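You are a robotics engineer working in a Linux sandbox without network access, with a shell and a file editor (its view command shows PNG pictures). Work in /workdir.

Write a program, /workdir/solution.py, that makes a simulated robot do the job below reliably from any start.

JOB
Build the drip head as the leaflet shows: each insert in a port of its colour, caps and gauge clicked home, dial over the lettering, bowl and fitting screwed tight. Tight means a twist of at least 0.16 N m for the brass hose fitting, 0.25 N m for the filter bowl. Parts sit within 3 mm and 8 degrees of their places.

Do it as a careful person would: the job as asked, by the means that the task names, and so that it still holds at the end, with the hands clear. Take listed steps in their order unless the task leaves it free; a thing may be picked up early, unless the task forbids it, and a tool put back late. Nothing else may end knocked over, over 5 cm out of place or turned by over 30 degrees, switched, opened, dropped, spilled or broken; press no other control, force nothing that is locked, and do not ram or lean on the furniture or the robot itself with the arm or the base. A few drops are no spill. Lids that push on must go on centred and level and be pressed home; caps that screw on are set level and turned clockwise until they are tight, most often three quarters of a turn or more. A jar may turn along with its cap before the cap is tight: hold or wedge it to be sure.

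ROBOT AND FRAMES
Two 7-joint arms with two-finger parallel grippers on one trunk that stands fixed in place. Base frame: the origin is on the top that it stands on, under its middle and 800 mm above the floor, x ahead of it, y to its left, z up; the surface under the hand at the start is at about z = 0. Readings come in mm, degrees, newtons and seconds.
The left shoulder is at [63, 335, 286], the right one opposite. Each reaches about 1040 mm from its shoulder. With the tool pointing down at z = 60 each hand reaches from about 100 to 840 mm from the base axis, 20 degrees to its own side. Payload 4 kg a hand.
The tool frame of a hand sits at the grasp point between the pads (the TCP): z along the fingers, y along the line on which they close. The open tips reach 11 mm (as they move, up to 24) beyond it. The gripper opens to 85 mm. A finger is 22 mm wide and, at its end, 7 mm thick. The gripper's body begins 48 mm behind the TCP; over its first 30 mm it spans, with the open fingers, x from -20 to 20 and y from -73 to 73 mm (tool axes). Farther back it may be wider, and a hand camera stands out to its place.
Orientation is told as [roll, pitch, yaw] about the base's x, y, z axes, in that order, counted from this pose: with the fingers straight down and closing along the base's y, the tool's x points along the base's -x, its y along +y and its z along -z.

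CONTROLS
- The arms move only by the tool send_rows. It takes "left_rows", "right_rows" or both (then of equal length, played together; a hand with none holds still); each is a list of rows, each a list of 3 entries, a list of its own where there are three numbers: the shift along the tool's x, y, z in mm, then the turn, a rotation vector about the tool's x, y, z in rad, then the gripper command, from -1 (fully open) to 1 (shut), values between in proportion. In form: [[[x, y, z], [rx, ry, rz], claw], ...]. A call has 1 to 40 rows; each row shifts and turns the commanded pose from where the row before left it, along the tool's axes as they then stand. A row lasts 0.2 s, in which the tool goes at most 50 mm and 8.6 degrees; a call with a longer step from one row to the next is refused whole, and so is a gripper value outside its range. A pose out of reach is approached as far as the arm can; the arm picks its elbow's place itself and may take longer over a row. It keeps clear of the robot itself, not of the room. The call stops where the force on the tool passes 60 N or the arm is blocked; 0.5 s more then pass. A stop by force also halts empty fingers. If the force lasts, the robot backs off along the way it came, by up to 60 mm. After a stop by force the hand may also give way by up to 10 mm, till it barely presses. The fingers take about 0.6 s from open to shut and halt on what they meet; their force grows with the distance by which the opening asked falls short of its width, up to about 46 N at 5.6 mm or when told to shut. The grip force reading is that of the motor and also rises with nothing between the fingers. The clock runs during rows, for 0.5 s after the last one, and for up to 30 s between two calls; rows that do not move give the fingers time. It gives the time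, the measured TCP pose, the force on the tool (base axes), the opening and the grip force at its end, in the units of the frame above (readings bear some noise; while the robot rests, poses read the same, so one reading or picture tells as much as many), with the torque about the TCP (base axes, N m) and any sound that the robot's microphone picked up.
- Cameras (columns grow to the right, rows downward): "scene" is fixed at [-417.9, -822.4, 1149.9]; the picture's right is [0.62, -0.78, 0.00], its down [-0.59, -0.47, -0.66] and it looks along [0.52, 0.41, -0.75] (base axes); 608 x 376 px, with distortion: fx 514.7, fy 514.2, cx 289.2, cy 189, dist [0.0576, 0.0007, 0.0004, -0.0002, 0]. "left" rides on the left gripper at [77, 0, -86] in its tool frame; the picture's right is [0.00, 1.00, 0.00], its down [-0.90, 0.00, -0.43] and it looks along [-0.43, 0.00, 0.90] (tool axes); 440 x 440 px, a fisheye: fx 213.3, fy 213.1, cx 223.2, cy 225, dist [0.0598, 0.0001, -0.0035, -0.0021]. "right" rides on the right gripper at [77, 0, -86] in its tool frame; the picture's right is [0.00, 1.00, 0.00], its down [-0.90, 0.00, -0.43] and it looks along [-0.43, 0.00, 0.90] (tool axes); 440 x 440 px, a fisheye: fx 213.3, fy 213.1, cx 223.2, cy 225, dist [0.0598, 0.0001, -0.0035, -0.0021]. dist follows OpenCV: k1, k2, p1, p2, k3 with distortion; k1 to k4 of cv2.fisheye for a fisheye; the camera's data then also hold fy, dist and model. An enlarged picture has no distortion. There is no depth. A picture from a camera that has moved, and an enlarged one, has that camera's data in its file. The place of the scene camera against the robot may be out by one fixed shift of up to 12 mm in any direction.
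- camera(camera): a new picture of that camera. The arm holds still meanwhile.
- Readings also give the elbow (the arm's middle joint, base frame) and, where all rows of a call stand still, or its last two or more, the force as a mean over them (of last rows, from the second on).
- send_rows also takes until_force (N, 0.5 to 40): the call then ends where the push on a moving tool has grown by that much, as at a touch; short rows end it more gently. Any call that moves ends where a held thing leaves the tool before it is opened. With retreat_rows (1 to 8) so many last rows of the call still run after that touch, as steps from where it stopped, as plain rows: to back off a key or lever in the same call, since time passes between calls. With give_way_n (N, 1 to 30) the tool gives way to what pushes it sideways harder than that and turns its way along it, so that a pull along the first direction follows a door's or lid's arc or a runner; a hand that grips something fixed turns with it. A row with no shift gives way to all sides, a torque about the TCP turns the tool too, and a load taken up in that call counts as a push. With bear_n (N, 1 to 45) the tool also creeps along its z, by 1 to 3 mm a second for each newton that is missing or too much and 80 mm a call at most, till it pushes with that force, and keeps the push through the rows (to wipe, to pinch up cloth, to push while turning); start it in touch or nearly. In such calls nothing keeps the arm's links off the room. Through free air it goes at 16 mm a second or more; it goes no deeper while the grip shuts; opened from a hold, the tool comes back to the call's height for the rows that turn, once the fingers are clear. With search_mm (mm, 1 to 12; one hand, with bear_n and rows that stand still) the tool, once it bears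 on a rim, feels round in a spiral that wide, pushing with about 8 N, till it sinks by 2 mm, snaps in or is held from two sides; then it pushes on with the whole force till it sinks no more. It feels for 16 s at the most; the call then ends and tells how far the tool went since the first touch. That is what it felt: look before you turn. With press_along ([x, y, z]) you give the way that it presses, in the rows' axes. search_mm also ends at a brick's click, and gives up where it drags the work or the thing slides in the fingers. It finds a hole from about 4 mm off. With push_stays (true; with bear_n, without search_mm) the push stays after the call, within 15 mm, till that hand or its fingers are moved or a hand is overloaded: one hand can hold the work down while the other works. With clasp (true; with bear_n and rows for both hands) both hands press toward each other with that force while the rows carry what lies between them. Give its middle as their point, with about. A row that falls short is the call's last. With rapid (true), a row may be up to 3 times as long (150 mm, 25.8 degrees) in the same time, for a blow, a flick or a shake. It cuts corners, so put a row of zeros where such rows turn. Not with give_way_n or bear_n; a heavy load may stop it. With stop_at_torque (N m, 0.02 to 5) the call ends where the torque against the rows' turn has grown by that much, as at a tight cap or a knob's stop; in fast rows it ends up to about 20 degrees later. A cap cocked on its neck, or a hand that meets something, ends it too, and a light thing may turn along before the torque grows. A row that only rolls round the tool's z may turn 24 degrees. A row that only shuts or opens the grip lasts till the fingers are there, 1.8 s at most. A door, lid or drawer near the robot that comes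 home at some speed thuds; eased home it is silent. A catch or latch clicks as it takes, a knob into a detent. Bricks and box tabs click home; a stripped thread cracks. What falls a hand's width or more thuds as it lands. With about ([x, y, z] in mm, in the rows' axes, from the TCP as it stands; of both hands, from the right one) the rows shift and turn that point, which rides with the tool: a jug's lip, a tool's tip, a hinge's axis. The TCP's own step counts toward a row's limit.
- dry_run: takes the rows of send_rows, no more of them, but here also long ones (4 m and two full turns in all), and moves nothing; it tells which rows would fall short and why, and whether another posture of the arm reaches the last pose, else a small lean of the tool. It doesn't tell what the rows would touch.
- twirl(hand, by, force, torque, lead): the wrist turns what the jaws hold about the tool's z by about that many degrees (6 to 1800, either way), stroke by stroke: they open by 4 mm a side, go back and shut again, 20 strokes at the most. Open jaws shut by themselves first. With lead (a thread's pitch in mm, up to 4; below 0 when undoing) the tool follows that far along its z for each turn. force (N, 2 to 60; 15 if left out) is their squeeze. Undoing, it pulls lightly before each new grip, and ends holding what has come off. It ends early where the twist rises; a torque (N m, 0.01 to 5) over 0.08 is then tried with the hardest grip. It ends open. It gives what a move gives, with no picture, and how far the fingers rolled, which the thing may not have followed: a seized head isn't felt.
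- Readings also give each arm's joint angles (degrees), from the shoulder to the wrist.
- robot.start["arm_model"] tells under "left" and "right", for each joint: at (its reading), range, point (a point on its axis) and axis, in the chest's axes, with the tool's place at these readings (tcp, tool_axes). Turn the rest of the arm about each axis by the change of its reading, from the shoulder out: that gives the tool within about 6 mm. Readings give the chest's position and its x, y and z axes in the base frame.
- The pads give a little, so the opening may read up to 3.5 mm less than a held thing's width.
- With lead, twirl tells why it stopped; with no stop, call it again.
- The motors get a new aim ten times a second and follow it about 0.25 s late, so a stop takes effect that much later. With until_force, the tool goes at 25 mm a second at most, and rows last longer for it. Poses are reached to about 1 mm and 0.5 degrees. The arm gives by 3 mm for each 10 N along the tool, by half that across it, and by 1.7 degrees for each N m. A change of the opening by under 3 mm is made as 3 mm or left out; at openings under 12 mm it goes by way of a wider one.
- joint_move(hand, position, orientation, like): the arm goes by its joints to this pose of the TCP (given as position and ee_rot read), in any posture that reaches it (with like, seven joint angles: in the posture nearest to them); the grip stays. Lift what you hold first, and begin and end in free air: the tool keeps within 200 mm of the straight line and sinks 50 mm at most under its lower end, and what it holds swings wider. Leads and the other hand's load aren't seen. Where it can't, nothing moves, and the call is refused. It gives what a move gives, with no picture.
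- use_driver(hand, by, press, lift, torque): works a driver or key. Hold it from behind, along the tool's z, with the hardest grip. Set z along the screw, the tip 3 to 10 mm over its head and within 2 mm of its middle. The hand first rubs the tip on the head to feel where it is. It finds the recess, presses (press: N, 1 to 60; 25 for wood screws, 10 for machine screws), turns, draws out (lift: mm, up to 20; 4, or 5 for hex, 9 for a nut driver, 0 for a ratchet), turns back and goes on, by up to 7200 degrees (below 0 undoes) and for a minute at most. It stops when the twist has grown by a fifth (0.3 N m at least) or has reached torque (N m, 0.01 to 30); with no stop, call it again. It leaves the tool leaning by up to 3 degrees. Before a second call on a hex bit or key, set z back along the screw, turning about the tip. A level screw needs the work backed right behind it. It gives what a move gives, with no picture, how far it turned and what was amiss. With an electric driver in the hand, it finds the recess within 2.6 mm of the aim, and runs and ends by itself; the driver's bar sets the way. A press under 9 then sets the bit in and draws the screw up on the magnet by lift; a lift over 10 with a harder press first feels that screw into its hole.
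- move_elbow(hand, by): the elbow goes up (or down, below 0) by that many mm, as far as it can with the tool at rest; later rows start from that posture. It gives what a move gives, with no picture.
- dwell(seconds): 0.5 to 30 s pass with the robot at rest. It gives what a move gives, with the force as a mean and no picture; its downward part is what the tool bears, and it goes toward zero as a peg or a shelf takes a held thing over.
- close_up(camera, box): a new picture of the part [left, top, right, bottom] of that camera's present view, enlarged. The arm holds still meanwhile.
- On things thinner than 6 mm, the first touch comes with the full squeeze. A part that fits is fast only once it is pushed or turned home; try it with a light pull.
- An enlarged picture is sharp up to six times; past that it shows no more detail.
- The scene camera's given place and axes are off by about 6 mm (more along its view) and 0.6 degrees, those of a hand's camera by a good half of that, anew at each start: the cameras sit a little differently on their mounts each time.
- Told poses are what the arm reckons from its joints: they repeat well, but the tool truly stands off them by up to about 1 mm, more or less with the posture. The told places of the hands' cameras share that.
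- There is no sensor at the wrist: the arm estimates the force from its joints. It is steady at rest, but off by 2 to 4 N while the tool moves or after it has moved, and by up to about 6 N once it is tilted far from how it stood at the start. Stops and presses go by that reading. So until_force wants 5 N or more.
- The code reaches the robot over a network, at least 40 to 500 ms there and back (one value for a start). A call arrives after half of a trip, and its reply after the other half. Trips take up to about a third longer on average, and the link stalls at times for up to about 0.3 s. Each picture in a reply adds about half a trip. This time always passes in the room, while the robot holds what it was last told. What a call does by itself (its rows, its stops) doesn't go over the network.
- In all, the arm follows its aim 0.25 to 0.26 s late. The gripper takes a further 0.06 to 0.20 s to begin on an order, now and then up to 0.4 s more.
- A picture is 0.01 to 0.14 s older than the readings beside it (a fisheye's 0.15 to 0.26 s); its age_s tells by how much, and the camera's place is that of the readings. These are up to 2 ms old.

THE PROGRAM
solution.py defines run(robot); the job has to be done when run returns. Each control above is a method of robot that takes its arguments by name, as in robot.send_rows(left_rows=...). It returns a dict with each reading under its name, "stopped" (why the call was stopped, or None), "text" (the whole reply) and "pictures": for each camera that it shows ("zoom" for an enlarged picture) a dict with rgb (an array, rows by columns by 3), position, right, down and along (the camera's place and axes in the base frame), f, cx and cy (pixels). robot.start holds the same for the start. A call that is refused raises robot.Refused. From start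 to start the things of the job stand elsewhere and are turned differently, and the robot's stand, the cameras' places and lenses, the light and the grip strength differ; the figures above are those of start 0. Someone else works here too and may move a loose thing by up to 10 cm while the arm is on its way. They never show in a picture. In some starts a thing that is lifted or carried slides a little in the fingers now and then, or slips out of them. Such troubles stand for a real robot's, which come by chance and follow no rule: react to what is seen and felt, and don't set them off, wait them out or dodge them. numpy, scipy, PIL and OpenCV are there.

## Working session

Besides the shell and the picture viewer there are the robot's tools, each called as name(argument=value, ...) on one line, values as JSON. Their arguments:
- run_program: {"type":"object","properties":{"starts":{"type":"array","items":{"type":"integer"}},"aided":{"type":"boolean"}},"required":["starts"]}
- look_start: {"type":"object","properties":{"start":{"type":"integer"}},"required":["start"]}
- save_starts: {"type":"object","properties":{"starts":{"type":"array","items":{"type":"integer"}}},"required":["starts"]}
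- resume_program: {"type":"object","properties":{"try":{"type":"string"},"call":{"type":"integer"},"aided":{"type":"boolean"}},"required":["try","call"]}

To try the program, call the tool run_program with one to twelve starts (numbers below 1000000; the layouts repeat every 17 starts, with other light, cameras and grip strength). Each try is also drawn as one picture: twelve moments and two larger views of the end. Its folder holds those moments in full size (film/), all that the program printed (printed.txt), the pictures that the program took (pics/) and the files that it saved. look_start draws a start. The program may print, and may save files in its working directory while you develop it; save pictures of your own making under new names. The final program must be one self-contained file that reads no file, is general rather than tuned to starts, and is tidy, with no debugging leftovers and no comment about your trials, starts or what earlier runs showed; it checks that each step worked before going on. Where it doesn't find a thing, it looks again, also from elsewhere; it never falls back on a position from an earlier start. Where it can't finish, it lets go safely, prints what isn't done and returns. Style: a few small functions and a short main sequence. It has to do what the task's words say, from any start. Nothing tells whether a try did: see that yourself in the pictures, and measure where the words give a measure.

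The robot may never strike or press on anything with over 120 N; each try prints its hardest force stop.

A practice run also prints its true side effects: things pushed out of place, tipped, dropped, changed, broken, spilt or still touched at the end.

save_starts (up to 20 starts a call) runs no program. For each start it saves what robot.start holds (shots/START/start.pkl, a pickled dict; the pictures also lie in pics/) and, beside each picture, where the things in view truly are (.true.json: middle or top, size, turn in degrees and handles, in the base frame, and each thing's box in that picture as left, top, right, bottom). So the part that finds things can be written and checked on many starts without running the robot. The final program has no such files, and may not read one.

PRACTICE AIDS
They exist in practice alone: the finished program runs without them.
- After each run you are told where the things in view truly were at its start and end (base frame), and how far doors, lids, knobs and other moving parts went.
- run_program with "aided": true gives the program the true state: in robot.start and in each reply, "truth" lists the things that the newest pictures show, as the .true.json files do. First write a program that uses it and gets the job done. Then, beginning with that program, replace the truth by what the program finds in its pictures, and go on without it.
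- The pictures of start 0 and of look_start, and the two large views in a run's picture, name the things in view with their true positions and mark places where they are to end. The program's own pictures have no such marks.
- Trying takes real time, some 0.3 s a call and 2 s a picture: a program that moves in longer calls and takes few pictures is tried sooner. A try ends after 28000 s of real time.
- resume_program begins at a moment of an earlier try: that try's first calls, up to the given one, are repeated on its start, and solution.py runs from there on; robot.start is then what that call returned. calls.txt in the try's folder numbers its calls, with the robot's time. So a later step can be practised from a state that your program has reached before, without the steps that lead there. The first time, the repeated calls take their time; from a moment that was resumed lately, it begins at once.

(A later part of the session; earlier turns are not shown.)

```bash
cd /workdir; cat src/50_world.py src/55_find.py
```

```text
# ---------------------------------------------------------------- the kit and the bench

HUES = {"red": 2, "green": 127, "blue": 221}


class Kind:
    """A sort of part. `middle` is the height of its body's middle; a colour is hue, saturation."""

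    def __init__(self, name, count, colour, middle, *pieces):
        self.name, self.count, self.colour, self.middle = name, count, colour, middle
        self.shape = Shape(*pieces)
        self.radius = max(r for r, _ in pieces[0][1])
        self.step = 1 + self.radius / 7
        self.height = max(carry(frame, [z * Z + r * X for r, z in profile])[:, 2].max()
                          for frame, profile, _ in pieces)
        self.marks = lattice((-0.4 * self.radius, 0.4 * self.radius), (-0.4 * self.radius, 0.4 * self.radius),
                             middle + np.array([-0.4, 0.4]) * min(middle, self.height - middle))
        frame, profile, _ = pieces[0]
        body = [z for r, z in profile if r > 0.85 * self.radius]
        self.bars = [(frame @ pose((body[0] + body[-1]) / 2 * Z), (body[-1] - body[0]) / 2, 2 * self.radius)]
        self.ends = [np.eye(4)]
        if len(pieces) == 1 and profile[0][0] == profile[-1][0]:
            self.ends.append(pose(self.height * Z) @ turn(Y, 180))
        if len(pieces) == 1:
            self.bars.append((pose(self.height / 2 * Z) @ turn(Y, 90) @ turn(Z, 90), max(profile[-1][0], 3), self.height))

    def standing(self, heading=0.0):
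        return turn(Z, heading)

    def lying(self, heading):
        """On its side with its middle over the origin and its top toward the heading."""
        lift = 10 if self is GAUGE else self.radius
        return turn(Z, heading + 180) @ pose(lift * Z) @ turn(Y, -90) @ pose(-self.middle * Z)

    def rests(self):
        """The ways in which it can be at rest, as far as its outline tells them apart."""
        standing = np.arange(0, 180, 10) if self is GAUGE else [0]
        lying = np.arange(0, 360 if self in (CAP, FITTING, BOWL, GAUGE) else 180, 15)
        groups = [[self.standing(h) for h in standing], [self.lying(h) for h in lying]]
        return groups[:1] if self is SEAL else groups


SEAL = Kind("seal", 1, (17, 0.45), 3, turned([(27, 0), (27, 6)], [(20.3, 6)]))
SEAL.marks = np.array([turn(Z, a)[:3, 0] * 23.6 + 6 * Z for a in range(0, 360, 45)])
STRAINER = Kind("strainer", 1, GREY, 14, turned([(6.8, 0), (8, 1.2), (8, 26.8), (6.8, 28)]))
SCREEN = Kind("screen", 1, GREY, 25, turned([(13.45, 0), (13.45, 50)], [(10, 0), (10, 50)]))
FITTING = Kind("fitting", 1, (43, 0.5), 16, turned(
    [(16.7, 0), (16.7, 32), (8, 32), (8, 41.8), (6.3, 44), (8, 46.7), (8, 56.3), (6.8, 58)]))
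BOWL = Kind("bowl", 1, (183, 0.25), 37, turned(
    [(26.6, 0), (26.6, 66), (26, 71), (19, 74.3), (10, 76.5), (2, 77.2)], [(21.5, 0), (26, 71)]))
INSERTS = {name: Kind(f"{name} insert", 2, (hue, 0.22), 14,
                      turned([(6.1, 0), (7, 0.9), (7, 27.1), (6.1, 28)]))
           for name, hue in HUES.items()}
CAP = Kind("cap", 6, BLACK, 16.5, turned(
    [(14, 0), (14, 30.9), (12, 33), (2.4, 33), (2.4, 39.6), (3.3, 39.6), (2, 47)]))
GAUGE = Kind("gauge", 1, GREY, 49,
             turned([(22, -10), (22, 10)], frame=pose(49 * Z) @ turn(Y, -90)),
             turned([(5, 0), (5, 15), (7, 15), (7, 27)]))
GAUGE.bars.append((pose(19 * Z), 6, 15))
STEMS = {FITTING: (38, 56, FITTING.colour), GAUGE: (4, 22, FITTING.colour), CAP: (38, 44, BLACK)}

# The manifold's frame has its origin on the table under the gauge's socket and y toward the inlet.
DECK = 49.0
PORTS = lattice((-25, 25), (-147.5, -97.5, -47.5), [0])
SOCKET, BOSS, INLET = lattice([0], (0, 76.3, 146.3), [0])
PORT = [(10.6, DECK), (10.6, 63.2)], [(8.15, 63.2), (14.5, DECK), (18.6, DECK)]
MANIFOLD = Shape(
    *[turned(*PORT, pose(port)) for port in PORTS],
    turned([(9.9, DECK), (9.9, 65.4)], [(6.1, 65.4)], pose(SOCKET)),
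    turned([(19.5, DECK), (19.5, 65.7), (18, 67.6), (8.85, 67.6), (8.85, 84.4)], (), pose(BOSS)),
    turned([(11.5, DECK), (11.5, 63.5)], [(9.3, 63.5)], pose(INLET)))

# What parts can rest on, and what stands about, in the manifold's frame.
TABLE = box((-520, -590, -100), (700, 1200, 0))
BOARD = box((-112.5, -351, 0), (107.5, 356, 13))
BLOCK = box((-48, -173, 0), (48, 173, DECK))
RAILS = box((-15, 273, 0), (15, 336, 21))
HOLDER = rod((64.5, 226, 0), (64.5, 226, 30), 15)
SPRAYER = placed(pose((-30, -421, 0)) @ turn(Z, 17), [
    rod((0, -18, 0), (0, -18, 120), 25), rod((0, 18, 0), (0, 18, 120), 25),
    box((-16, -62, 120), (16, 20, 160)), box((-16, -62, 155), (16, 42, 218))])
LEANING = [(pose((x, 0, 0)) @ turn(Y, 27) @ frame, half) for x, (frame, half) in (
    (120, box((0, -325, -10), (150, 110, 310))),
    (104, box((0, 130, -10), (200, 400, 420))),
    (86, box((0, 352, -10), (100, 520, 220))))]
WATERING_CAN = [rod((325, -378, 30), (135, -401, 265), 22), box((300, -470, 0), (600, -300, 300)),
                rod((160, -398, 230), (300, -385, 260), 15)]
TOOLS = [rod((22, 578, 0), (22, 578, 60), 46), box((-102, 497, 0), (-68, 600, 35)), box((-130, 570, 0), (-40, 790, 45))]
BEHIND = [rod((135, 642, 0), (135, 642, 200), 75), box((190, 500, 0), (600, 900, 200)),
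          box((260, -300, 0), (600, 500, 350))]
SCENERY = SPRAYER + LEANING + WATERING_CAN + TOOLS + BEHIND


def ground(points, floors):
    """The points, put down on the highest of the floors beneath them."""
    points = np.array(points, float) * (1, 1, 0)
    for frame, half in floors:
        top = frame[2, 3] + half[2]
        over = distance(points * (1, 1, 0) + (top - 0.01) * Z, [(frame, half)]) < 0
        points[over, 2] = np.maximum(points[over, 2], top)
    return points


def scan(shape, rests, spots, views, screens, blur):
    """For each spot, the best agreement of the views with any of the rests there, and which."""
    sums, counts = np.zeros((len(rests), len(spots))), np.zeros(len(spots))
    cells = spots[:, :2] // 110 @ (1, 100)
    for cell in np.unique(cells):
        inside = np.flatnonzero(cells == cell)
        middle = spots[inside].mean(0)
        for view in views:
            seen = inside[view.shows(spots[inside] + 25 * Z, 10)]
            seen = seen[~hidden(spots[seen] + 25 * Z, view.camera[:3, 3], screens, range(0, 300, 20))]
            if len(seen):
                counts[seen] += 1
                sums[:, seen] += [sweep(shape, pose(middle) @ rest, spots[seen] - middle, view, blur)
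                                  for rest in rests]
    return sums.max(0) / (counts + 0.3), sums.argmax(0)


def peaks(spots, scores, count, apart):
    """The indices of the best spots that lie apart from one another."""
    scores, found = scores.copy(), []
    while len(found) < count and scores.max(initial=0) > 0:
        found.append(scores.argmax())
        scores[np.linalg.norm(spots[:, :2] - spots[found[-1], :2], axis=1) < apart] = 0
    return found


def find_manifold(views):
    """The pose under which all nine round features of the manifold lie on round edges."""
    xs, ys = np.arange(100, 500, 2.5), np.arange(-850, 600, 2.5)
    spots = lattice(xs, ys, [0])
    scores = scan(Shape(turned(*PORT)), [np.eye(4)], spots, views, [], 1.4)[0]
    guesses = np.array([pose(spots[i]) @ turn(Z, heading) @ pose(-port) for port in PORTS
                        for i in peaks(spots, scores, 4, 25) for heading in range(360)])
    cells = (carry(guesses, [*PORTS, SOCKET, BOSS, INLET]) - spots[0])[..., :2] / 2.5
    means = ndimage.map_coordinates(scores.reshape(len(xs), -1), cells.T, order=1).mean(0)
    return guesses[means.argmax()] if means.max() > 0.4 else None


def shifted(shape, tries, views, shifts, screens=(), blur=0.8):
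    """The best of some poses, each under all of the shifts."""
    scores = np.array([sum(sweep(shape, T, shifts, view, blur, list(screens)) for view in views)
                       for T in tries])
    which, where = np.unravel_index(scores.argmax(), scores.shape)
    return pose(shifts[where]) @ tries[which]


def fit_mount(hand, views, manifold):
    """Corrects a camera's mount so that its views agree about the manifold's pose."""
    def adopt(guess):
        hand.mount = nudge(np.eye(4), guess[:6])
        return manifold @ pose((*guess[6:8], 0)) @ turn(Z, guess[8])

    def misses(guess):
        T = adopt(guess)
        gaps = [(view.pixels(carry(T, points)) - pixels).ravel() / scale for view, points, pixels, scale in seen]
        return np.concatenate(gaps + [guess[:6] / (5, 5, 5, 0.4, 0.4, 0.4)])

    guess = np.zeros(9)
    for reach, slack in ((12, 4), (2, 1), (0, 0.5)):
        T, seen = adopt(guess), []
        for view in views:
            frame = pose(view.target(58))
            tries = [nudge(frame, a * np.eye(6)[5]) @ T for a in (-slack / 3, 0, slack / 3)]
            fit = refine(MANIFOLD, shifted(MANIFOLD, tries, [view], patch(reach, 1)), [view], frame,
                         slack * np.array([1, 1, 1, 0.2, 0.2, 0.4]))
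            if match(MANIFOLD, fit, view) > 0.35:
                points = view.trace(MANIFOLD, fit, 15, [])[0]
                seen.append((view, carry(np.linalg.inv(fit), points), view.pixels(points),
                             view.scale(frame[:3, 3])))
        if len(seen) < 4:
            raise Trouble(f"the {hand.side} camera does not make out the manifold")
        guess = optimize.least_squares(misses, guess, loss="soft_l1", f_scale=0.3).x
    return adopt(guess)


class Part:
    """A part, where it is, and how sure that is."""

    def __init__(self, kind, T, score=1.0):
        self.kind, self.pose, self.score = kind, T, score
        self.stops = []

    @property
    def centre(self):
        return carry(self.pose, [self.kind.middle * Z])[0]

    @property
    def stands(self):
        return self.pose[2, 2] > 0.8

    @property
    def solids(self):
        return placed(self.pose, self.kind.shape.solids)

    def corners(self, margin):
        """The corners of a box round it."""
        side = self.kind.radius + margin
        return carry(self.pose, lattice((-side, side), (-side, side), (0, self.kind.height)))

    def overlaps(self, other):
        return min(distance(carry(a.pose, a.kind.marks), b.solids).min()
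                   for a, b in ((self, other), (other, self))) < 0.5


def likeness(kind, T, views, screens):
    """How well the views bear out a part at that pose, in outline and colour."""
    scores, weights = [0], [0.1]
    for view in views:
        points, normals = view.trace(kind.shape, T, 1.5, screens)
        if len(points) > 20:
            colour = view.tint(carry(T, kind.marks), kind.colour).mean()
            scores.append(view.agreement(points, normals, 0.4, patch(0.5, 0.5)).max() * min(1, 0.2 + 1.3 * colour))
            weights.append(len(points) / len(view.trace(kind.shape, T, 1.5)[0]))
    return np.average(scores, weights=weights)


def fit_resting(kind, T, views, screens, reach):
    """A part near that pose, fitted as one that rests on something level."""
    frame, stands = pose(carry(T, [kind.middle * Z])[0]), T[2, 2] > 0.8
    turns = [0] if stands and kind is not GAUGE else range(-12, 13, 4)
    T = shifted(kind.shape, [nudge(frame, a * np.eye(6)[5]) @ T for a in turns], views, patch(reach, 1), screens)
    frame, lean = pose(carry(T, [kind.middle * Z])[0]), 0.02 if stands else 1.0
    T = refine(kind.shape, T, views, frame, (3, 3, 0.2, lean, lean, 5), screens, (2, 1.2, 0.8, 0.6))
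    return Part(kind, dial_forward(T, views) if kind is GAUGE else T, likeness(kind, T, views, screens))


def fit_leaning(part, views, screens):
    """A lying part, fitted anew as one that is propped up by an edge or by other things."""
    kind, frame = part.kind, pose(part.centre) @ turn(Z, np.degrees(np.arctan2(*part.pose[1::-1, 2])))
    tilts = lattice((-16, 0, 16) if kind is GAUGE else [0], range(-30, 31, 10), (-14, 0, 14))
    shifts = lattice(np.arange(-7.5, 8, 1.5), np.arange(-7.5, 8, 1.5), np.arange(-8, 17, 2))
    T = shifted(kind.shape, [nudge(frame, (0, 0, 0, *tilt)) @ part.pose for tilt in tilts], views, shifts, screens, 1.0)
    T = refine(kind.shape, T, views, pose(Part(kind, T).centre), (5, 5, 5, 8, 8, 8), screens, (4, 3, 3, 2, 1.2, 0.8))
    return Part(kind, dial_forward(T, views) if kind is GAUGE else T, likeness(kind, T, views, screens))


def sense(kind, T, view):
    """How well a stem's colour or the bowl's ribs bear out the way in which a lying part points."""
    if kind in STEMS:
        low, high, colour = STEMS[kind]
        return 0.2 * view.tint(carry(T, lattice([0], [0], np.linspace(low, high, 6))), colour).mean()
    eye = carry(np.linalg.inv(T), [view.camera[:3, 3]])[0]
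    a = np.arctan2(eye[1], eye[0]) + np.linspace(-1, 1, 110)
    arcs = kind.radius * np.stack([np.cos(a), np.sin(a), 0 * a], -1) + np.arange(8)[:, None, None] * Z
    bands = np.array([carry(T, arcs + z * Z) for z in (54, 12)])
    ribs, smooth = map(view.stripes, bands)
    return 0.2 * (ribs - smooth) / (ribs + smooth + 0.01) * view.shows(bands).all()


def fit_either_way(kind, T, views, screens, reach, margin):
    """A resting part; if it lies, it is taken to point another way where that fits better by the margin."""
    def support(T):
        return np.mean([sense(kind, T, view) for view in views])

    seen = fit_resting(kind, T, views, screens, reach)
    if not seen.stands and 0.2 < seen.score < 0.6 and np.ptp([view.told for view in views], axis=0).max() > 50:
        leaning = fit_leaning(seen, views, screens)
        seen = leaning if leaning.score > seen.score + 0.08 else seen
    if seen.stands or len(kind.ends) == 2 or seen.score < 0.2:
        return seen
    turns = range(20, 341, 10) if kind is GAUGE else [180]
    tries = [seen.pose @ nudge(pose(kind.middle * Z), a * np.eye(6)[3]) for a in turns]
    other = fit_resting(kind, max(tries, key=support), views, screens, reach)
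    return other if other.score + support(other.pose) > seen.score + support(seen.pose) + margin else seen


def tinted(kind, spots, views):
    """How far each spot shows the kind's colour, on average over the views."""
    marks = kind.marks if kind is SEAL else lattice([0], [0], (8, 16, 24))
    sums, counts = np.zeros(len(spots)), np.full(len(spots), 0.01)
    for view in views:
        seen = view.shows(spots + 15 * Z)
        if seen.any():
            sums[seen] += view.tint(spots[seen, None] + marks, kind.colour).mean(1)
            counts[seen] += 1
    return sums / counts


def candidates(kind, rests, spots, views, screens):
    """The likeliest places of a kind of part among the spots, each fitted to the views."""
    tint = tinted(kind, spots, views) if kind.colour != GREY else np.ones(len(spots))
    spots, tint, found = spots[tint > 0.2], tint[tint > 0.2], []
    scores, which = scan(kind.shape, rests, spots, views, screens, kind.step / 2)
    for i in peaks(spots, scores * np.minimum(0.2 + tint, 1), 2 * kind.count + 3, kind.radius + 4):
        near = [view for view in views if view.shows(spots[i] + 25 * Z)]
        about = nearby(screens, np.concatenate([np.linspace(spots[i], v.camera[:3, 3], 12) for v in near]), 70)
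        found.append(fit_either_way(kind, pose(spots[i]) @ rests[which[i]], near, about, 5, 0))
    return found


def fit_held(kind, T, view, screens):
    """A part near that pose, fitted as one that may have slid or tipped between the pads."""
    tool = view.hand.pose
    shifts = lattice(np.arange(-2, 2.1), [0], np.arange(-4, 14.1)) @ tool[:3, :3].T
    tries = [nudge(tool, a * np.eye(6)[4]) @ T for a in (0, -8, 8)]
    slid = shifted(kind.shape, tries, [view], shifts, screens)
    fits = [refine(kind.shape, start, [view], tool, (0.3, 0.2, 2, 0.3, 1, 0.3), screens) for start in (T, slid)]
    scores = [likeness(kind, fit, [view], screens) for fit in fits]
    best = int(scores[1] > scores[0] + 0.08)
    return Part(kind, fits[best], scores[best])


def dial_forward(T, views):
    """The gauge's pose, turned round if the ticks of its dial show on the other side."""
    evidence = 0
    for view in views:
        facing = T[:3, 0] @ unit(view.camera[:3, 3] - carry(T, [49 * Z])[0])
        face = T @ pose(49 * Z) @ turn(Y, np.copysign(90, facing))
        rings = carry(face, [circle(r, 10, r / 30)[0] for r in (14, 15, 16, 17)])
        if abs(facing) > 0.2 and view.shows(rings).all():
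            evidence += facing * np.clip(np.log(view.stripes(rings) / 0.062 + 0.01), -1, 1)
    return T @ turn(Z, 180 * (evidence > 0.03))


def port_colours(manifold, views):
    """The colour of each port; there are two of each."""
    names = 2 * list(HUES)
    tints = np.zeros((len(PORTS), len(names)))
    for view in views:
        for row, port in zip(tints, PORTS):
            ring = carry(manifold, port + circle(16.5, DECK, 5)[0])
            if view.shows(ring).all():
                row += [view.tint(ring, INSERTS[name].colour).mean() for name in names]
    return [names[k] for k in optimize.linear_sum_assignment(-tints)[1]]
```

```bash
cd /workdir; cat src/60_bench.py src/65_plan.py
```

```text
# ---------------------------------------------------------------- what the robot knows

ALL_ROUND = (135, 45, -45, -135)


class Bench:
    """The two hands and what is known about the things in front of them."""

    def __init__(self, robot):
        self.hands = [Hand(robot, "left"), Hand(robot, "right")]
        self.scenery = TRUNK + [box((100, -900, -100), (900, 900, 240)), box((450, -900, 0), (900, 900, 300))]
        self.loose, self.fitted, self.doubted = [], [], []
        self.manifold = self.origin = None
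        self.part = self.move = None
        self.surveys = 0

    @property
    def floors(self):
        if self.origin is None:
            return []
        return placed(self.origin, [TABLE, BOARD, RAILS]) + placed(self.manifold, [BLOCK])

    def obstacles(self, but=None):
        """Everything but the floors. The poses of fitted parts are told in the manifold's frame."""
        built = MANIFOLD.solids + [BLOCK] + [solid for seat in self.fitted if seat is not but for solid in seat.solids]
        return (self.scenery + ([] if self.manifold is None else placed(self.manifold, built))
                + [solid for part in self.loose if part is not but for solid in part.solids])

    def screens(self, but=None):
        """What can hide a part from a camera."""
        return [solid for solid in self.obstacles(but) if solid is not self.scenery[-1]]

    def travel(self, hand, goal, then=(), but=None):
        """Takes a hand to a pose, once the other one is out of the way."""
        other = self.hands[hand is self.hands[0]]
        if not other.bearing:
            self.park(other)
        if hand.twisted and not len(hand.load):
            self.park(hand)
        return hand.travel(goal, self.obstacles(but) + self.floors + other.solids(), then)

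    def park(self, hand):
        """Takes an empty hand up and aside, and leaves its arm in an easy posture."""
        side = 1 if hand.side == "left" else -1
        place, yaw = [260, 676 * side, 370], -90 * side
        there = (np.linalg.norm(hand.aim[:3, 3] - place) < 30
                 or hand.travel(tool_pose(place, yaw), self.obstacles() + self.floors))
        if not there:
            hand.feel((370 - hand.aim[2, 3]) * Z, 12)
        if hand.pose[2, 3] > 300 and (hand.twisted or not there):
            hand.unwind(place, yaw)
        if np.linalg.norm(hand.aim[:3, 3] - place) > 30:
            raise Trouble(f"the {hand.side} arm finds no way to its resting place")

    def photograph(self, ys, xs=(180, 380)):
        """Views of the bench from high up, from each of these places along it."""
        views = []
        for k, y in sorted(enumerate(ys), key=lambda stop: (stop[1] > 0, abs(stop[1]))):
            hand, side = (self.hands[0], 1) if y > 0 else (self.hands[1], -1)
            if self.travel(hand, tool_pose((250 + 70 * (k % 2), y - 77 * side, 330), -90 * side)):
                views += [hand.look(lattice((-120, 120), (-120, 120), [20]) + (x, y, 0)) for x in xs]
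        return views

    def surround(self, spot, stations, hand=None):
        """Views of a spot; a station is a yaw, a height and the reach of the view in x and y."""
        hand = hand or min(self.hands, key=lambda each: abs(np.linalg.norm(spot - SHOULDERS[each.side]) - 520))
        out, views = unit((spot - SHOULDERS[hand.side]) * (1, 1, 0)), []
        places = [spot * (1, 1, 0) + back * out for back in sorted(range(-200, 200, 10), key=abs)]
        hand.asked = FULL_OPENING
        for yaw, height, x, y in stations:
            yaw += np.degrees(np.arctan2(out[1], out[0])) + 180
            tools = np.array([tool_pose(place + height * Z, yaw) for place in places])
            if self.travel(hand, tools[np.argmin(np.maximum(strain(hand.side, tools), 0.3))]):
                views.append(hand.look(places[0] + lattice((-x, x), (-y, y), [40])))
        return views

    def find_manifold(self):
        for hand in self.hands:
            hand.move(raised(hand.aim, 360 - hand.aim[2, 3]))
        views = []
        for ys in ((0, -200, -400), (100, 300, 500, -100, -300, -500, -700)):
            views += self.photograph(ys)
            found = find_manifold(views)
            if found is not None:
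                return self.lay_out(found)
        raise Trouble("the manifold is nowhere to be seen")

    def lay_out(self, manifold):
        self.manifold = self.origin = manifold
        self.scenery = TRUNK + placed(manifold, SCENERY + [HOLDER])

    def calibrate(self, hand):
        """Looks at the manifold from all round, near and far, to correct the camera's mount."""
        line = carry(self.manifold, lattice([0], np.arange(-60, 160, 10), [0]))
        spot = line[np.argmin(np.maximum(np.linalg.norm(line - SHOULDERS[hand.side], axis=1), 690))]
        stations = [(yaw, 150, 45, 95) for yaw in ALL_ROUND] + [(yaw, 310, 45, 140) for yaw in (-60, 60)]
        return fit_mount(hand, self.surround(spot, stations, hand), self.manifold)

    def refit(self, views, place, screens=(), reach=5, turns=(0,)):
        """Corrects the manifold's pose by views of a place on it; tells whether they show it."""
        if not views:
            return False
        shape = Shape(*MANIFOLD.pieces, *[(seat.pose @ frame, profile, rings) for seat in self.fitted
                                          for frame, profile, rings in seat.kind.shape.pieces])
        frame, screens = self.manifold @ pose(place + DECK * Z), [*screens, *placed(self.manifold, shape.solids)]
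        tries = [nudge(frame, a * np.eye(6)[5]) @ self.manifold for a in turns]
        step = 1 + reach / 55
        starts = [self.manifold, shifted(shape, tries, views, patch(reach, step), screens, 0.6 * step)]
        fits = [refine(shape, start, views, frame, (2, 2, 0.02, 0.01, 0.01, 0.15 * len(views)), screens,
                       (1.5 * step, 1, 0.6)) for start in starts]
        scores = [sum(match(shape, fit, view, screens) for view in views) / len(views) for fit in fits]
        if max(scores) > 0.3:
            self.manifold = fits[np.argmax(scores)]
        return max(scores) > 0.3

    def examine(self, place):
        """Views of a place on the manifold from all round, once the manifold's pose is made sure of."""
        for _ in range(2):
            views = self.surround(carry(self.manifold, [place])[0], [(yaw, 210, 50, 50) for yaw in ALL_ROUND])
            if self.refit(views, place):
                return views
            views = self.surround(self.manifold[:3, 3], [(yaw, 300, 110, 210) for yaw in ALL_ROUND])
            self.refit(views, SOCKET, reach=110, turns=np.arange(-30, 31, 1.5))
        raise Trouble("the manifold is not where it was")

    def missing(self, kind):
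        return kind.count - sum(part.kind is kind for part in self.loose + self.fitted)

    def spots(self, kind, standing, views, middle, reach):
        """The places in the views at which a part of that kind could be at rest."""
        if kind is GAUGE and standing:
            spots = carry(self.origin @ HOLDER[0], patch(4, 2))
        else:
            spots = carry(self.origin, lattice(np.arange(-480, 260, kind.step), np.arange(-590, 700, kind.step), [0]))
        spots = spots[np.linalg.norm((spots - middle)[:, :2], axis=1) < reach]
        spots = ground(spots[sum((view.shows(spots) for view in views), np.zeros(len(spots))) > 0], self.floors)
        return spots if kind is GAUGE and standing else spots[distance(spots + 8 * Z, self.obstacles()) > 4]

    def detect(self, views, middle, reach, least):
        """Looks in the views for the parts whose places are not known, the plainest kinds first."""
        for group in ([SEAL, BOWL, FITTING, *INSERTS.values()], [CAP, GAUGE, SCREEN], [STRAINER]):
            found, screens = [], self.screens()
            for kind in filter(self.missing, group):
                for lying, rests in enumerate(kind.rests()):
                    spots = self.spots(kind, not lying, views, middle, reach)
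                    for part in candidates(kind, rests, spots, views, screens):
                        part.score *= 0.75 if lying and kind in (SCREEN, STRAINER) else 1
                        part.score *= 0.85 ** min(self.doubts(part), 2)
                        found.append(part)
            for part in sorted(found, key=lambda p: -p.score):
                free = distance(part.centre, self.obstacles()) > min(part.kind.radius / 2, 8)
                if part.score > least and self.missing(part.kind) and free and not any(map(part.overlaps, self.loose)):
                    self.loose.append(part)

    def survey(self):
        """Finds all loose parts anew; after the first time, farther out and from other places."""
        for hand in self.hands:
            hand.grip(FULL_OPENING)
        far, xs = (550, (-20, 180, 380)) if self.surveys else (450, (180, 380))
        ys = self.origin[1, 3] + np.arange(-far, far + 1, 100) + (0, 50, -25, 25)[self.surveys % 4]
        views = self.photograph(ys, xs)
        self.surveys += 1
        self.loose = []
        self.detect(views, self.origin[:3, 3], far + 110, 0.25)
        return views

    def search(self, place):
        """Looks round a place for the parts whose places are not known."""
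        self.detect(self.surround(place, [(yaw, 280, 115, 115) for yaw in ALL_ROUND]), place, 150, 0.42)

    def choose(self, kind):
        """The loose part to go on with: one already moved, or the freest, or what hems that in."""
        if not any(part.kind is kind for part in self.loose):
            self.survey()
        parts = [part for part in self.loose if part.kind is kind]
        if not parts:
            raise Trouble(f"no loose {kind.name} is to be seen")
        part = max(parts, key=lambda part: 100 * bool(part.stops) + 50 * part.score - 30 * self.doubts(part)
                   + min(distance(part.centre, self.obstacles(part)), 50))
        close = [other for other in self.loose if self.doubts(part) > self.doubts(other) + 1
                 and distance(part.centre, other.solids) < kind.radius + 40]
        return (close + [part])[0]

    def doubts(self, part):
        """How often a part has given trouble in the place where it is."""
        return sum(other.kind is part.kind and other.overlaps(part) for other in self.doubted)


# ---------------------------------------------------------------- choosing how to move a part

HOVER = 70
HEADINGS = range(0, 360, 15)


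class Hold:
    """The tool's pose in a part's frame, the width between the pads, and the room left on the way in."""

    def __init__(self, tool, width, room, cost):
        self.tool, self.width, self.room, self.cost = tool, width, room, cost

    def fits(self, kind):
        """Whether the tool is near enough to the part's axis to fit the part from this hold."""
        return abs(self.tool[2, 2]) > np.cos(np.radians(3 if kind in (FITTING, BOWL) else 43))


def holds(part, floors):
    """The ways to take a part: across one of its bars, as deep as the floor allows."""
    if part.kind is SEAL:
        for yaw, lean in itertools.product(HEADINGS, (0, -7, 7)):
            yield Hold(tool_pose((0, 0, 0), yaw) @ turn(Y, lean) @ pose(-tip_reach(46) * Z), 26, 19, abs(lean) / 10)
        return
    for endwise, (frame, half, width) in enumerate(part.kind.bars):
        bar, tip = part.pose @ frame, tip_reach(width)
        line = carry(bar, np.arange(0.5 - half, half)[:, None] * Z)
        tips = lattice((-11, 11), np.outer((-1, 1), (width / 2, width / 2 + 14)).ravel(), [tip])
        offsets = lattice((0, -3, 3, -6, 6) if endwise else [0], [0], np.linspace(-half, half, 7))
        for heading, lean in itertools.product((0, 180) if endwise else HEADINGS, range(0, 360, 10)):
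            centred = turn(Z, heading) @ turn(Y, lean) @ DOWN @ pose((10 - tip) * Z)
            if upright(bar @ centred):
                for tool in off_floor(bar @ np.array([pose(offset) for offset in offsets]) @ centred, tips, floors):
                    cost = looseness(carry(np.linalg.inv(tool), line) - tip * Z) + endwise
                    yield from (Hold(np.linalg.inv(part.pose) @ tool, width, room, cost) for room in (7, 3.5)
                                if cost < np.inf and width + 2 * room < FULL_OPENING)


def off_floor(tools, tips, floors):
    """The tool poses, lifted along their pads till the finger tips clear the floor."""
    corners = carry(tools, tips)
    depths = ground(corners.reshape(-1, 3), floors).reshape(corners.shape) - corners
    up = Z - tools[0, :3, 1] * tools[0, 2, 1]
    return [pose(up / up[2] * max(0, depth + 1.5)) @ tool for tool, depth in zip(tools, depths[..., 2].max(1))]


def looseness(line):
    """How poor a hold is whose line of touch has these points, a millimetre apart, told from the tips."""
    x, _, depth = -line.T
    length = np.sum((abs(x) < 10.5) & (depth > 0.5))
    if length < 5 or depth[abs(x) < 20].max() > 38:
        return np.inf
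    return max(0, 2 - length / 10, 5 - length / 2) + abs(x.mean()) / 20


def upright(tools):
    return (tools[..., 2, 2] < -0.45) & (abs(tools[..., 2, 1]) < 0.4)


def effort(hand, tools):
    """For each tool pose, how awkward it is for an arm; infinite where it is out of the question."""
    load = np.max([strain(hand.side, T) for T in (tools, tools @ pose(-HOVER * Z), raised(tools, 60))], axis=0)
    cost = 2 * load ** 2 + 2 * (1 + tools[:, 2, 2]) + 2 * abs(tools[:, 2, 1])
    return np.where((load < 1) & upright(tools), cost, np.inf)


def risk(tools, width, room, obstacles, floors, own=()):
    """For each tool pose, how near the hand comes to things as it opens or shuts there and leaves."""
    opening = width + 2 * room
    fingers = np.vstack([finger_points(width), finger_points(opening), finger_points(opening) - 35 * Z])
    body = np.vstack([body_points(opening), body_points(opening)[::2] - HOVER * Z])
    near = np.minimum(clearance(tools, fingers, obstacles), clearance(tools, finger_points(opening), own))
    near[clearance(tools, finger_points(opening + 3), floors) < 0.2] = 0
    far = np.minimum(clearance(tools, body, obstacles + floors), clearance(raised(tools, 50), body[::2], obstacles))
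    return np.where((near > 1) & (far > 3), 4 * np.exp(-near.clip(0) / 3) + 3 * np.exp(-far.clip(0) / 10), np.inf)


def placings(bench, hand, part, hold, goals, extras=0):
    """What it costs to let go of a part at each of the goals; only the easier ones are weighed."""
    tools = goals @ hold.tool
    costs = effort(hand, tools) + extras
    easy = np.argsort(costs)[:min(np.isfinite(costs).sum(), 60)]
    risks = np.full(len(goals), np.inf)
    if len(easy):
        risks[easy] = risk(tools[easy], hold.width, hold.room, bench.obstacles(part), bench.floors)
    return costs + risks


def plumb_effort(bench, spots, seat):
    """For each spot, how awkward it is for the better arm to go straight down both there and at the seat."""
    places = np.array([pose(spot) for spot in [*spots, seat]])
    efforts = [np.min([effort(hand, places @ turn(Z, yaw) @ DOWN) for yaw in ALL_ROUND], axis=0) for hand in bench.hands]
    return np.min([each[:-1] + each[-1] for each in efforts], axis=0).clip(0, 8)


def free_spots(bench, part, seat):
    """A few level places with room round them, from which the seat is easy to reach."""
    floors, size = bench.floors, max(part.kind.radius, part.kind.height / 2)
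    spots = ground(carry(bench.origin, lattice(np.arange(-210, 100, 10), np.arange(-450, 450, 15), [0])), floors)
    level = np.all([ground(spots + p, floors)[:, 2] == spots[:, 2] for p in circle(size + 4, 0, size / 2)[0]], axis=0)
    spots = spots[level & (spots[:, 2] < 20)]
    room = distance(spots + 15 * Z, bench.obstacles(part) + placed(bench.origin, [RAILS])) - size
    room = np.where(spots[:, 2] > 1, room, np.minimum(room, distance(spots, placed(bench.origin, [BOARD])) - size))
    headroom = np.min([distance(spots + height * Z, bench.obstacles(part)) for height in (180, 260)], axis=0)
    way = np.linalg.norm(spots - part.centre, axis=1) + np.linalg.norm(spots - seat, axis=1)
    merits = 400 + np.minimum(room, 50) + np.minimum(headroom, 110) - way / 8
    merits -= 15 * plumb_effort(bench, spots + part.kind.middle * Z, seat + part.kind.middle * Z)
    return spots[peaks(spots, (room > 22) * merits, 6, 70)]


def prospects(bench, part, rest, goals, seats):
    """For each pose in which a part can be laid down, what it then costs to bring it upright."""
    ways, costs = {}, np.full(len(goals), np.inf)
    for hold in sorted(holds(Part(part.kind, rest), [TABLE]), key=lambda hold: hold.cost):
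        if upright(hold.tool) and abs((rest @ hold.tool)[2, 1]) < 0.1 and (part.kind is not GAUGE or hold.fits(GAUGE)):
            ways.setdefault(tuple(hold.tool[:3, :3].round(1).ravel()), hold)
    for hand, hold in itertools.product(bench.hands, ways.values()):
        then = placings(bench, hand, part, hold, seats).min() if part.kind is GAUGE else 0
        costs = np.minimum(costs, placings(bench, hand, part, hold, goals, then))
    return costs


def destinations(bench, part, seat):
    """Where a part may go next, with what that costs later: its seat, onto its foot, onto its side."""
    kind, place = part.kind, bench.manifold @ seat.at(seat.release)
    turns = np.array([turn(Z, heading) @ end for heading in HEADINGS for end in kind.ends])
    seats = place @ (turns[:1] if kind is GAUGE else turns)
    if kind is seat.kind:
        yield "seat", seats, 0
    spots = [pose(spot) for spot in free_spots(bench, part, place[:3, 3])]

    def detour(goals):
        way = sum(np.linalg.norm(goals[:, :3, 3] - end, axis=1) for end in (part.centre, place[:3, 3]))
        return way / 400 + sum(4 + 3 * (np.linalg.norm((goals[:, :3, 3] - stop)[:, :2], axis=1) < 60) for stop in part.stops)

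    if spots and kind is not GAUGE:
        goals = np.concatenate([spot @ turns for spot in spots])
        later = plumb_effort(bench, np.array(spots)[:, :3, 3] + kind.middle * Z, place[:3, 3] + kind.middle * Z)
        yield "stand", goals, 5 + detour(goals) + later.repeat(len(turns))
    for roll in () if not spots else (0, 180) if kind is GAUGE else () if part.stands else (0,):
        rest = kind.lying(0) @ turn(Z, roll)
        goals = np.array([spot @ turn(Z, heading) @ rest for spot in spots for heading in HEADINGS])
        later = np.minimum(prospects(bench, part, rest, goals, seats), 15)
        yield "lay", goals, 9 + len(part.stops) + detour(goals) + later


class Move:
    """One hand's way to take a part, and the poses in which it can let go of it, the best first."""

    def __init__(self, hand, hold, purpose, goals, costs):
        self.hand, self.hold, self.purpose, self.cost = hand, hold, purpose, costs.min()
        self.goals = goals[np.argsort(costs)[:np.isfinite(costs).sum()]]


def pickings(bench, part):
    """The hands and holds with which a part can be taken, the cheapest first."""
    options, found = list(holds(part, bench.floors)), []
    for width, room in {(hold.width, hold.room) for hold in options}:
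        alike = [hold for hold in options if (hold.width, hold.room) == (width, room)]
        tools = part.pose @ np.array([hold.tool for hold in alike])
        costs = risk(tools, width, room, bench.obstacles(part), bench.floors, part.solids) + [hold.cost for hold in alike]
        for hand in bench.hands:
            totals = costs + effort(hand, tools) + 0.3 * (np.linalg.norm(hand.aim[:3, 3] - part.centre) > 400)
            totals += np.clip(-3 * tools[:, 2, 0] - 1, 0, 1) + hand.wariness(tools)
            found += [(total, hand, hold) for total, hold in zip(totals, alike) if total < np.inf]
    return sorted(found, key=lambda option: option[0])


def plan(bench, part, seat):
    """The moves that bring a part nearer to its seat, the best first."""
    picks, moves = pickings(bench, part), []
    marks = [(0, 0, 0), (0, 0, 30), (30 * (part.kind is GAUGE), 0, 0)]
    for purpose, goals, extras in destinations(bench, part, seat):
        known = {}
        for cost, hand, hold in picks:
            if len(moves) > 20 and cost + np.min(extras) > min(move.cost for move in moves):
                break
            if purpose != "seat" or hold.fits(part.kind):
                key = hand, *np.round(carry(np.linalg.inv(hold.tool), marks).ravel() / 2)
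                if key not in known:
                    known[key] = placings(bench, hand, part, hold, goals, extras)
                if known[key].min() < np.inf:
                    moves.append(Move(hand, hold, purpose, goals, cost + known[key]))
        if len(moves) > 20 and min(move.cost for move in moves) < np.min(extras) + 5:
            break
    return sorted(moves, key=lambda move: move.cost)
```

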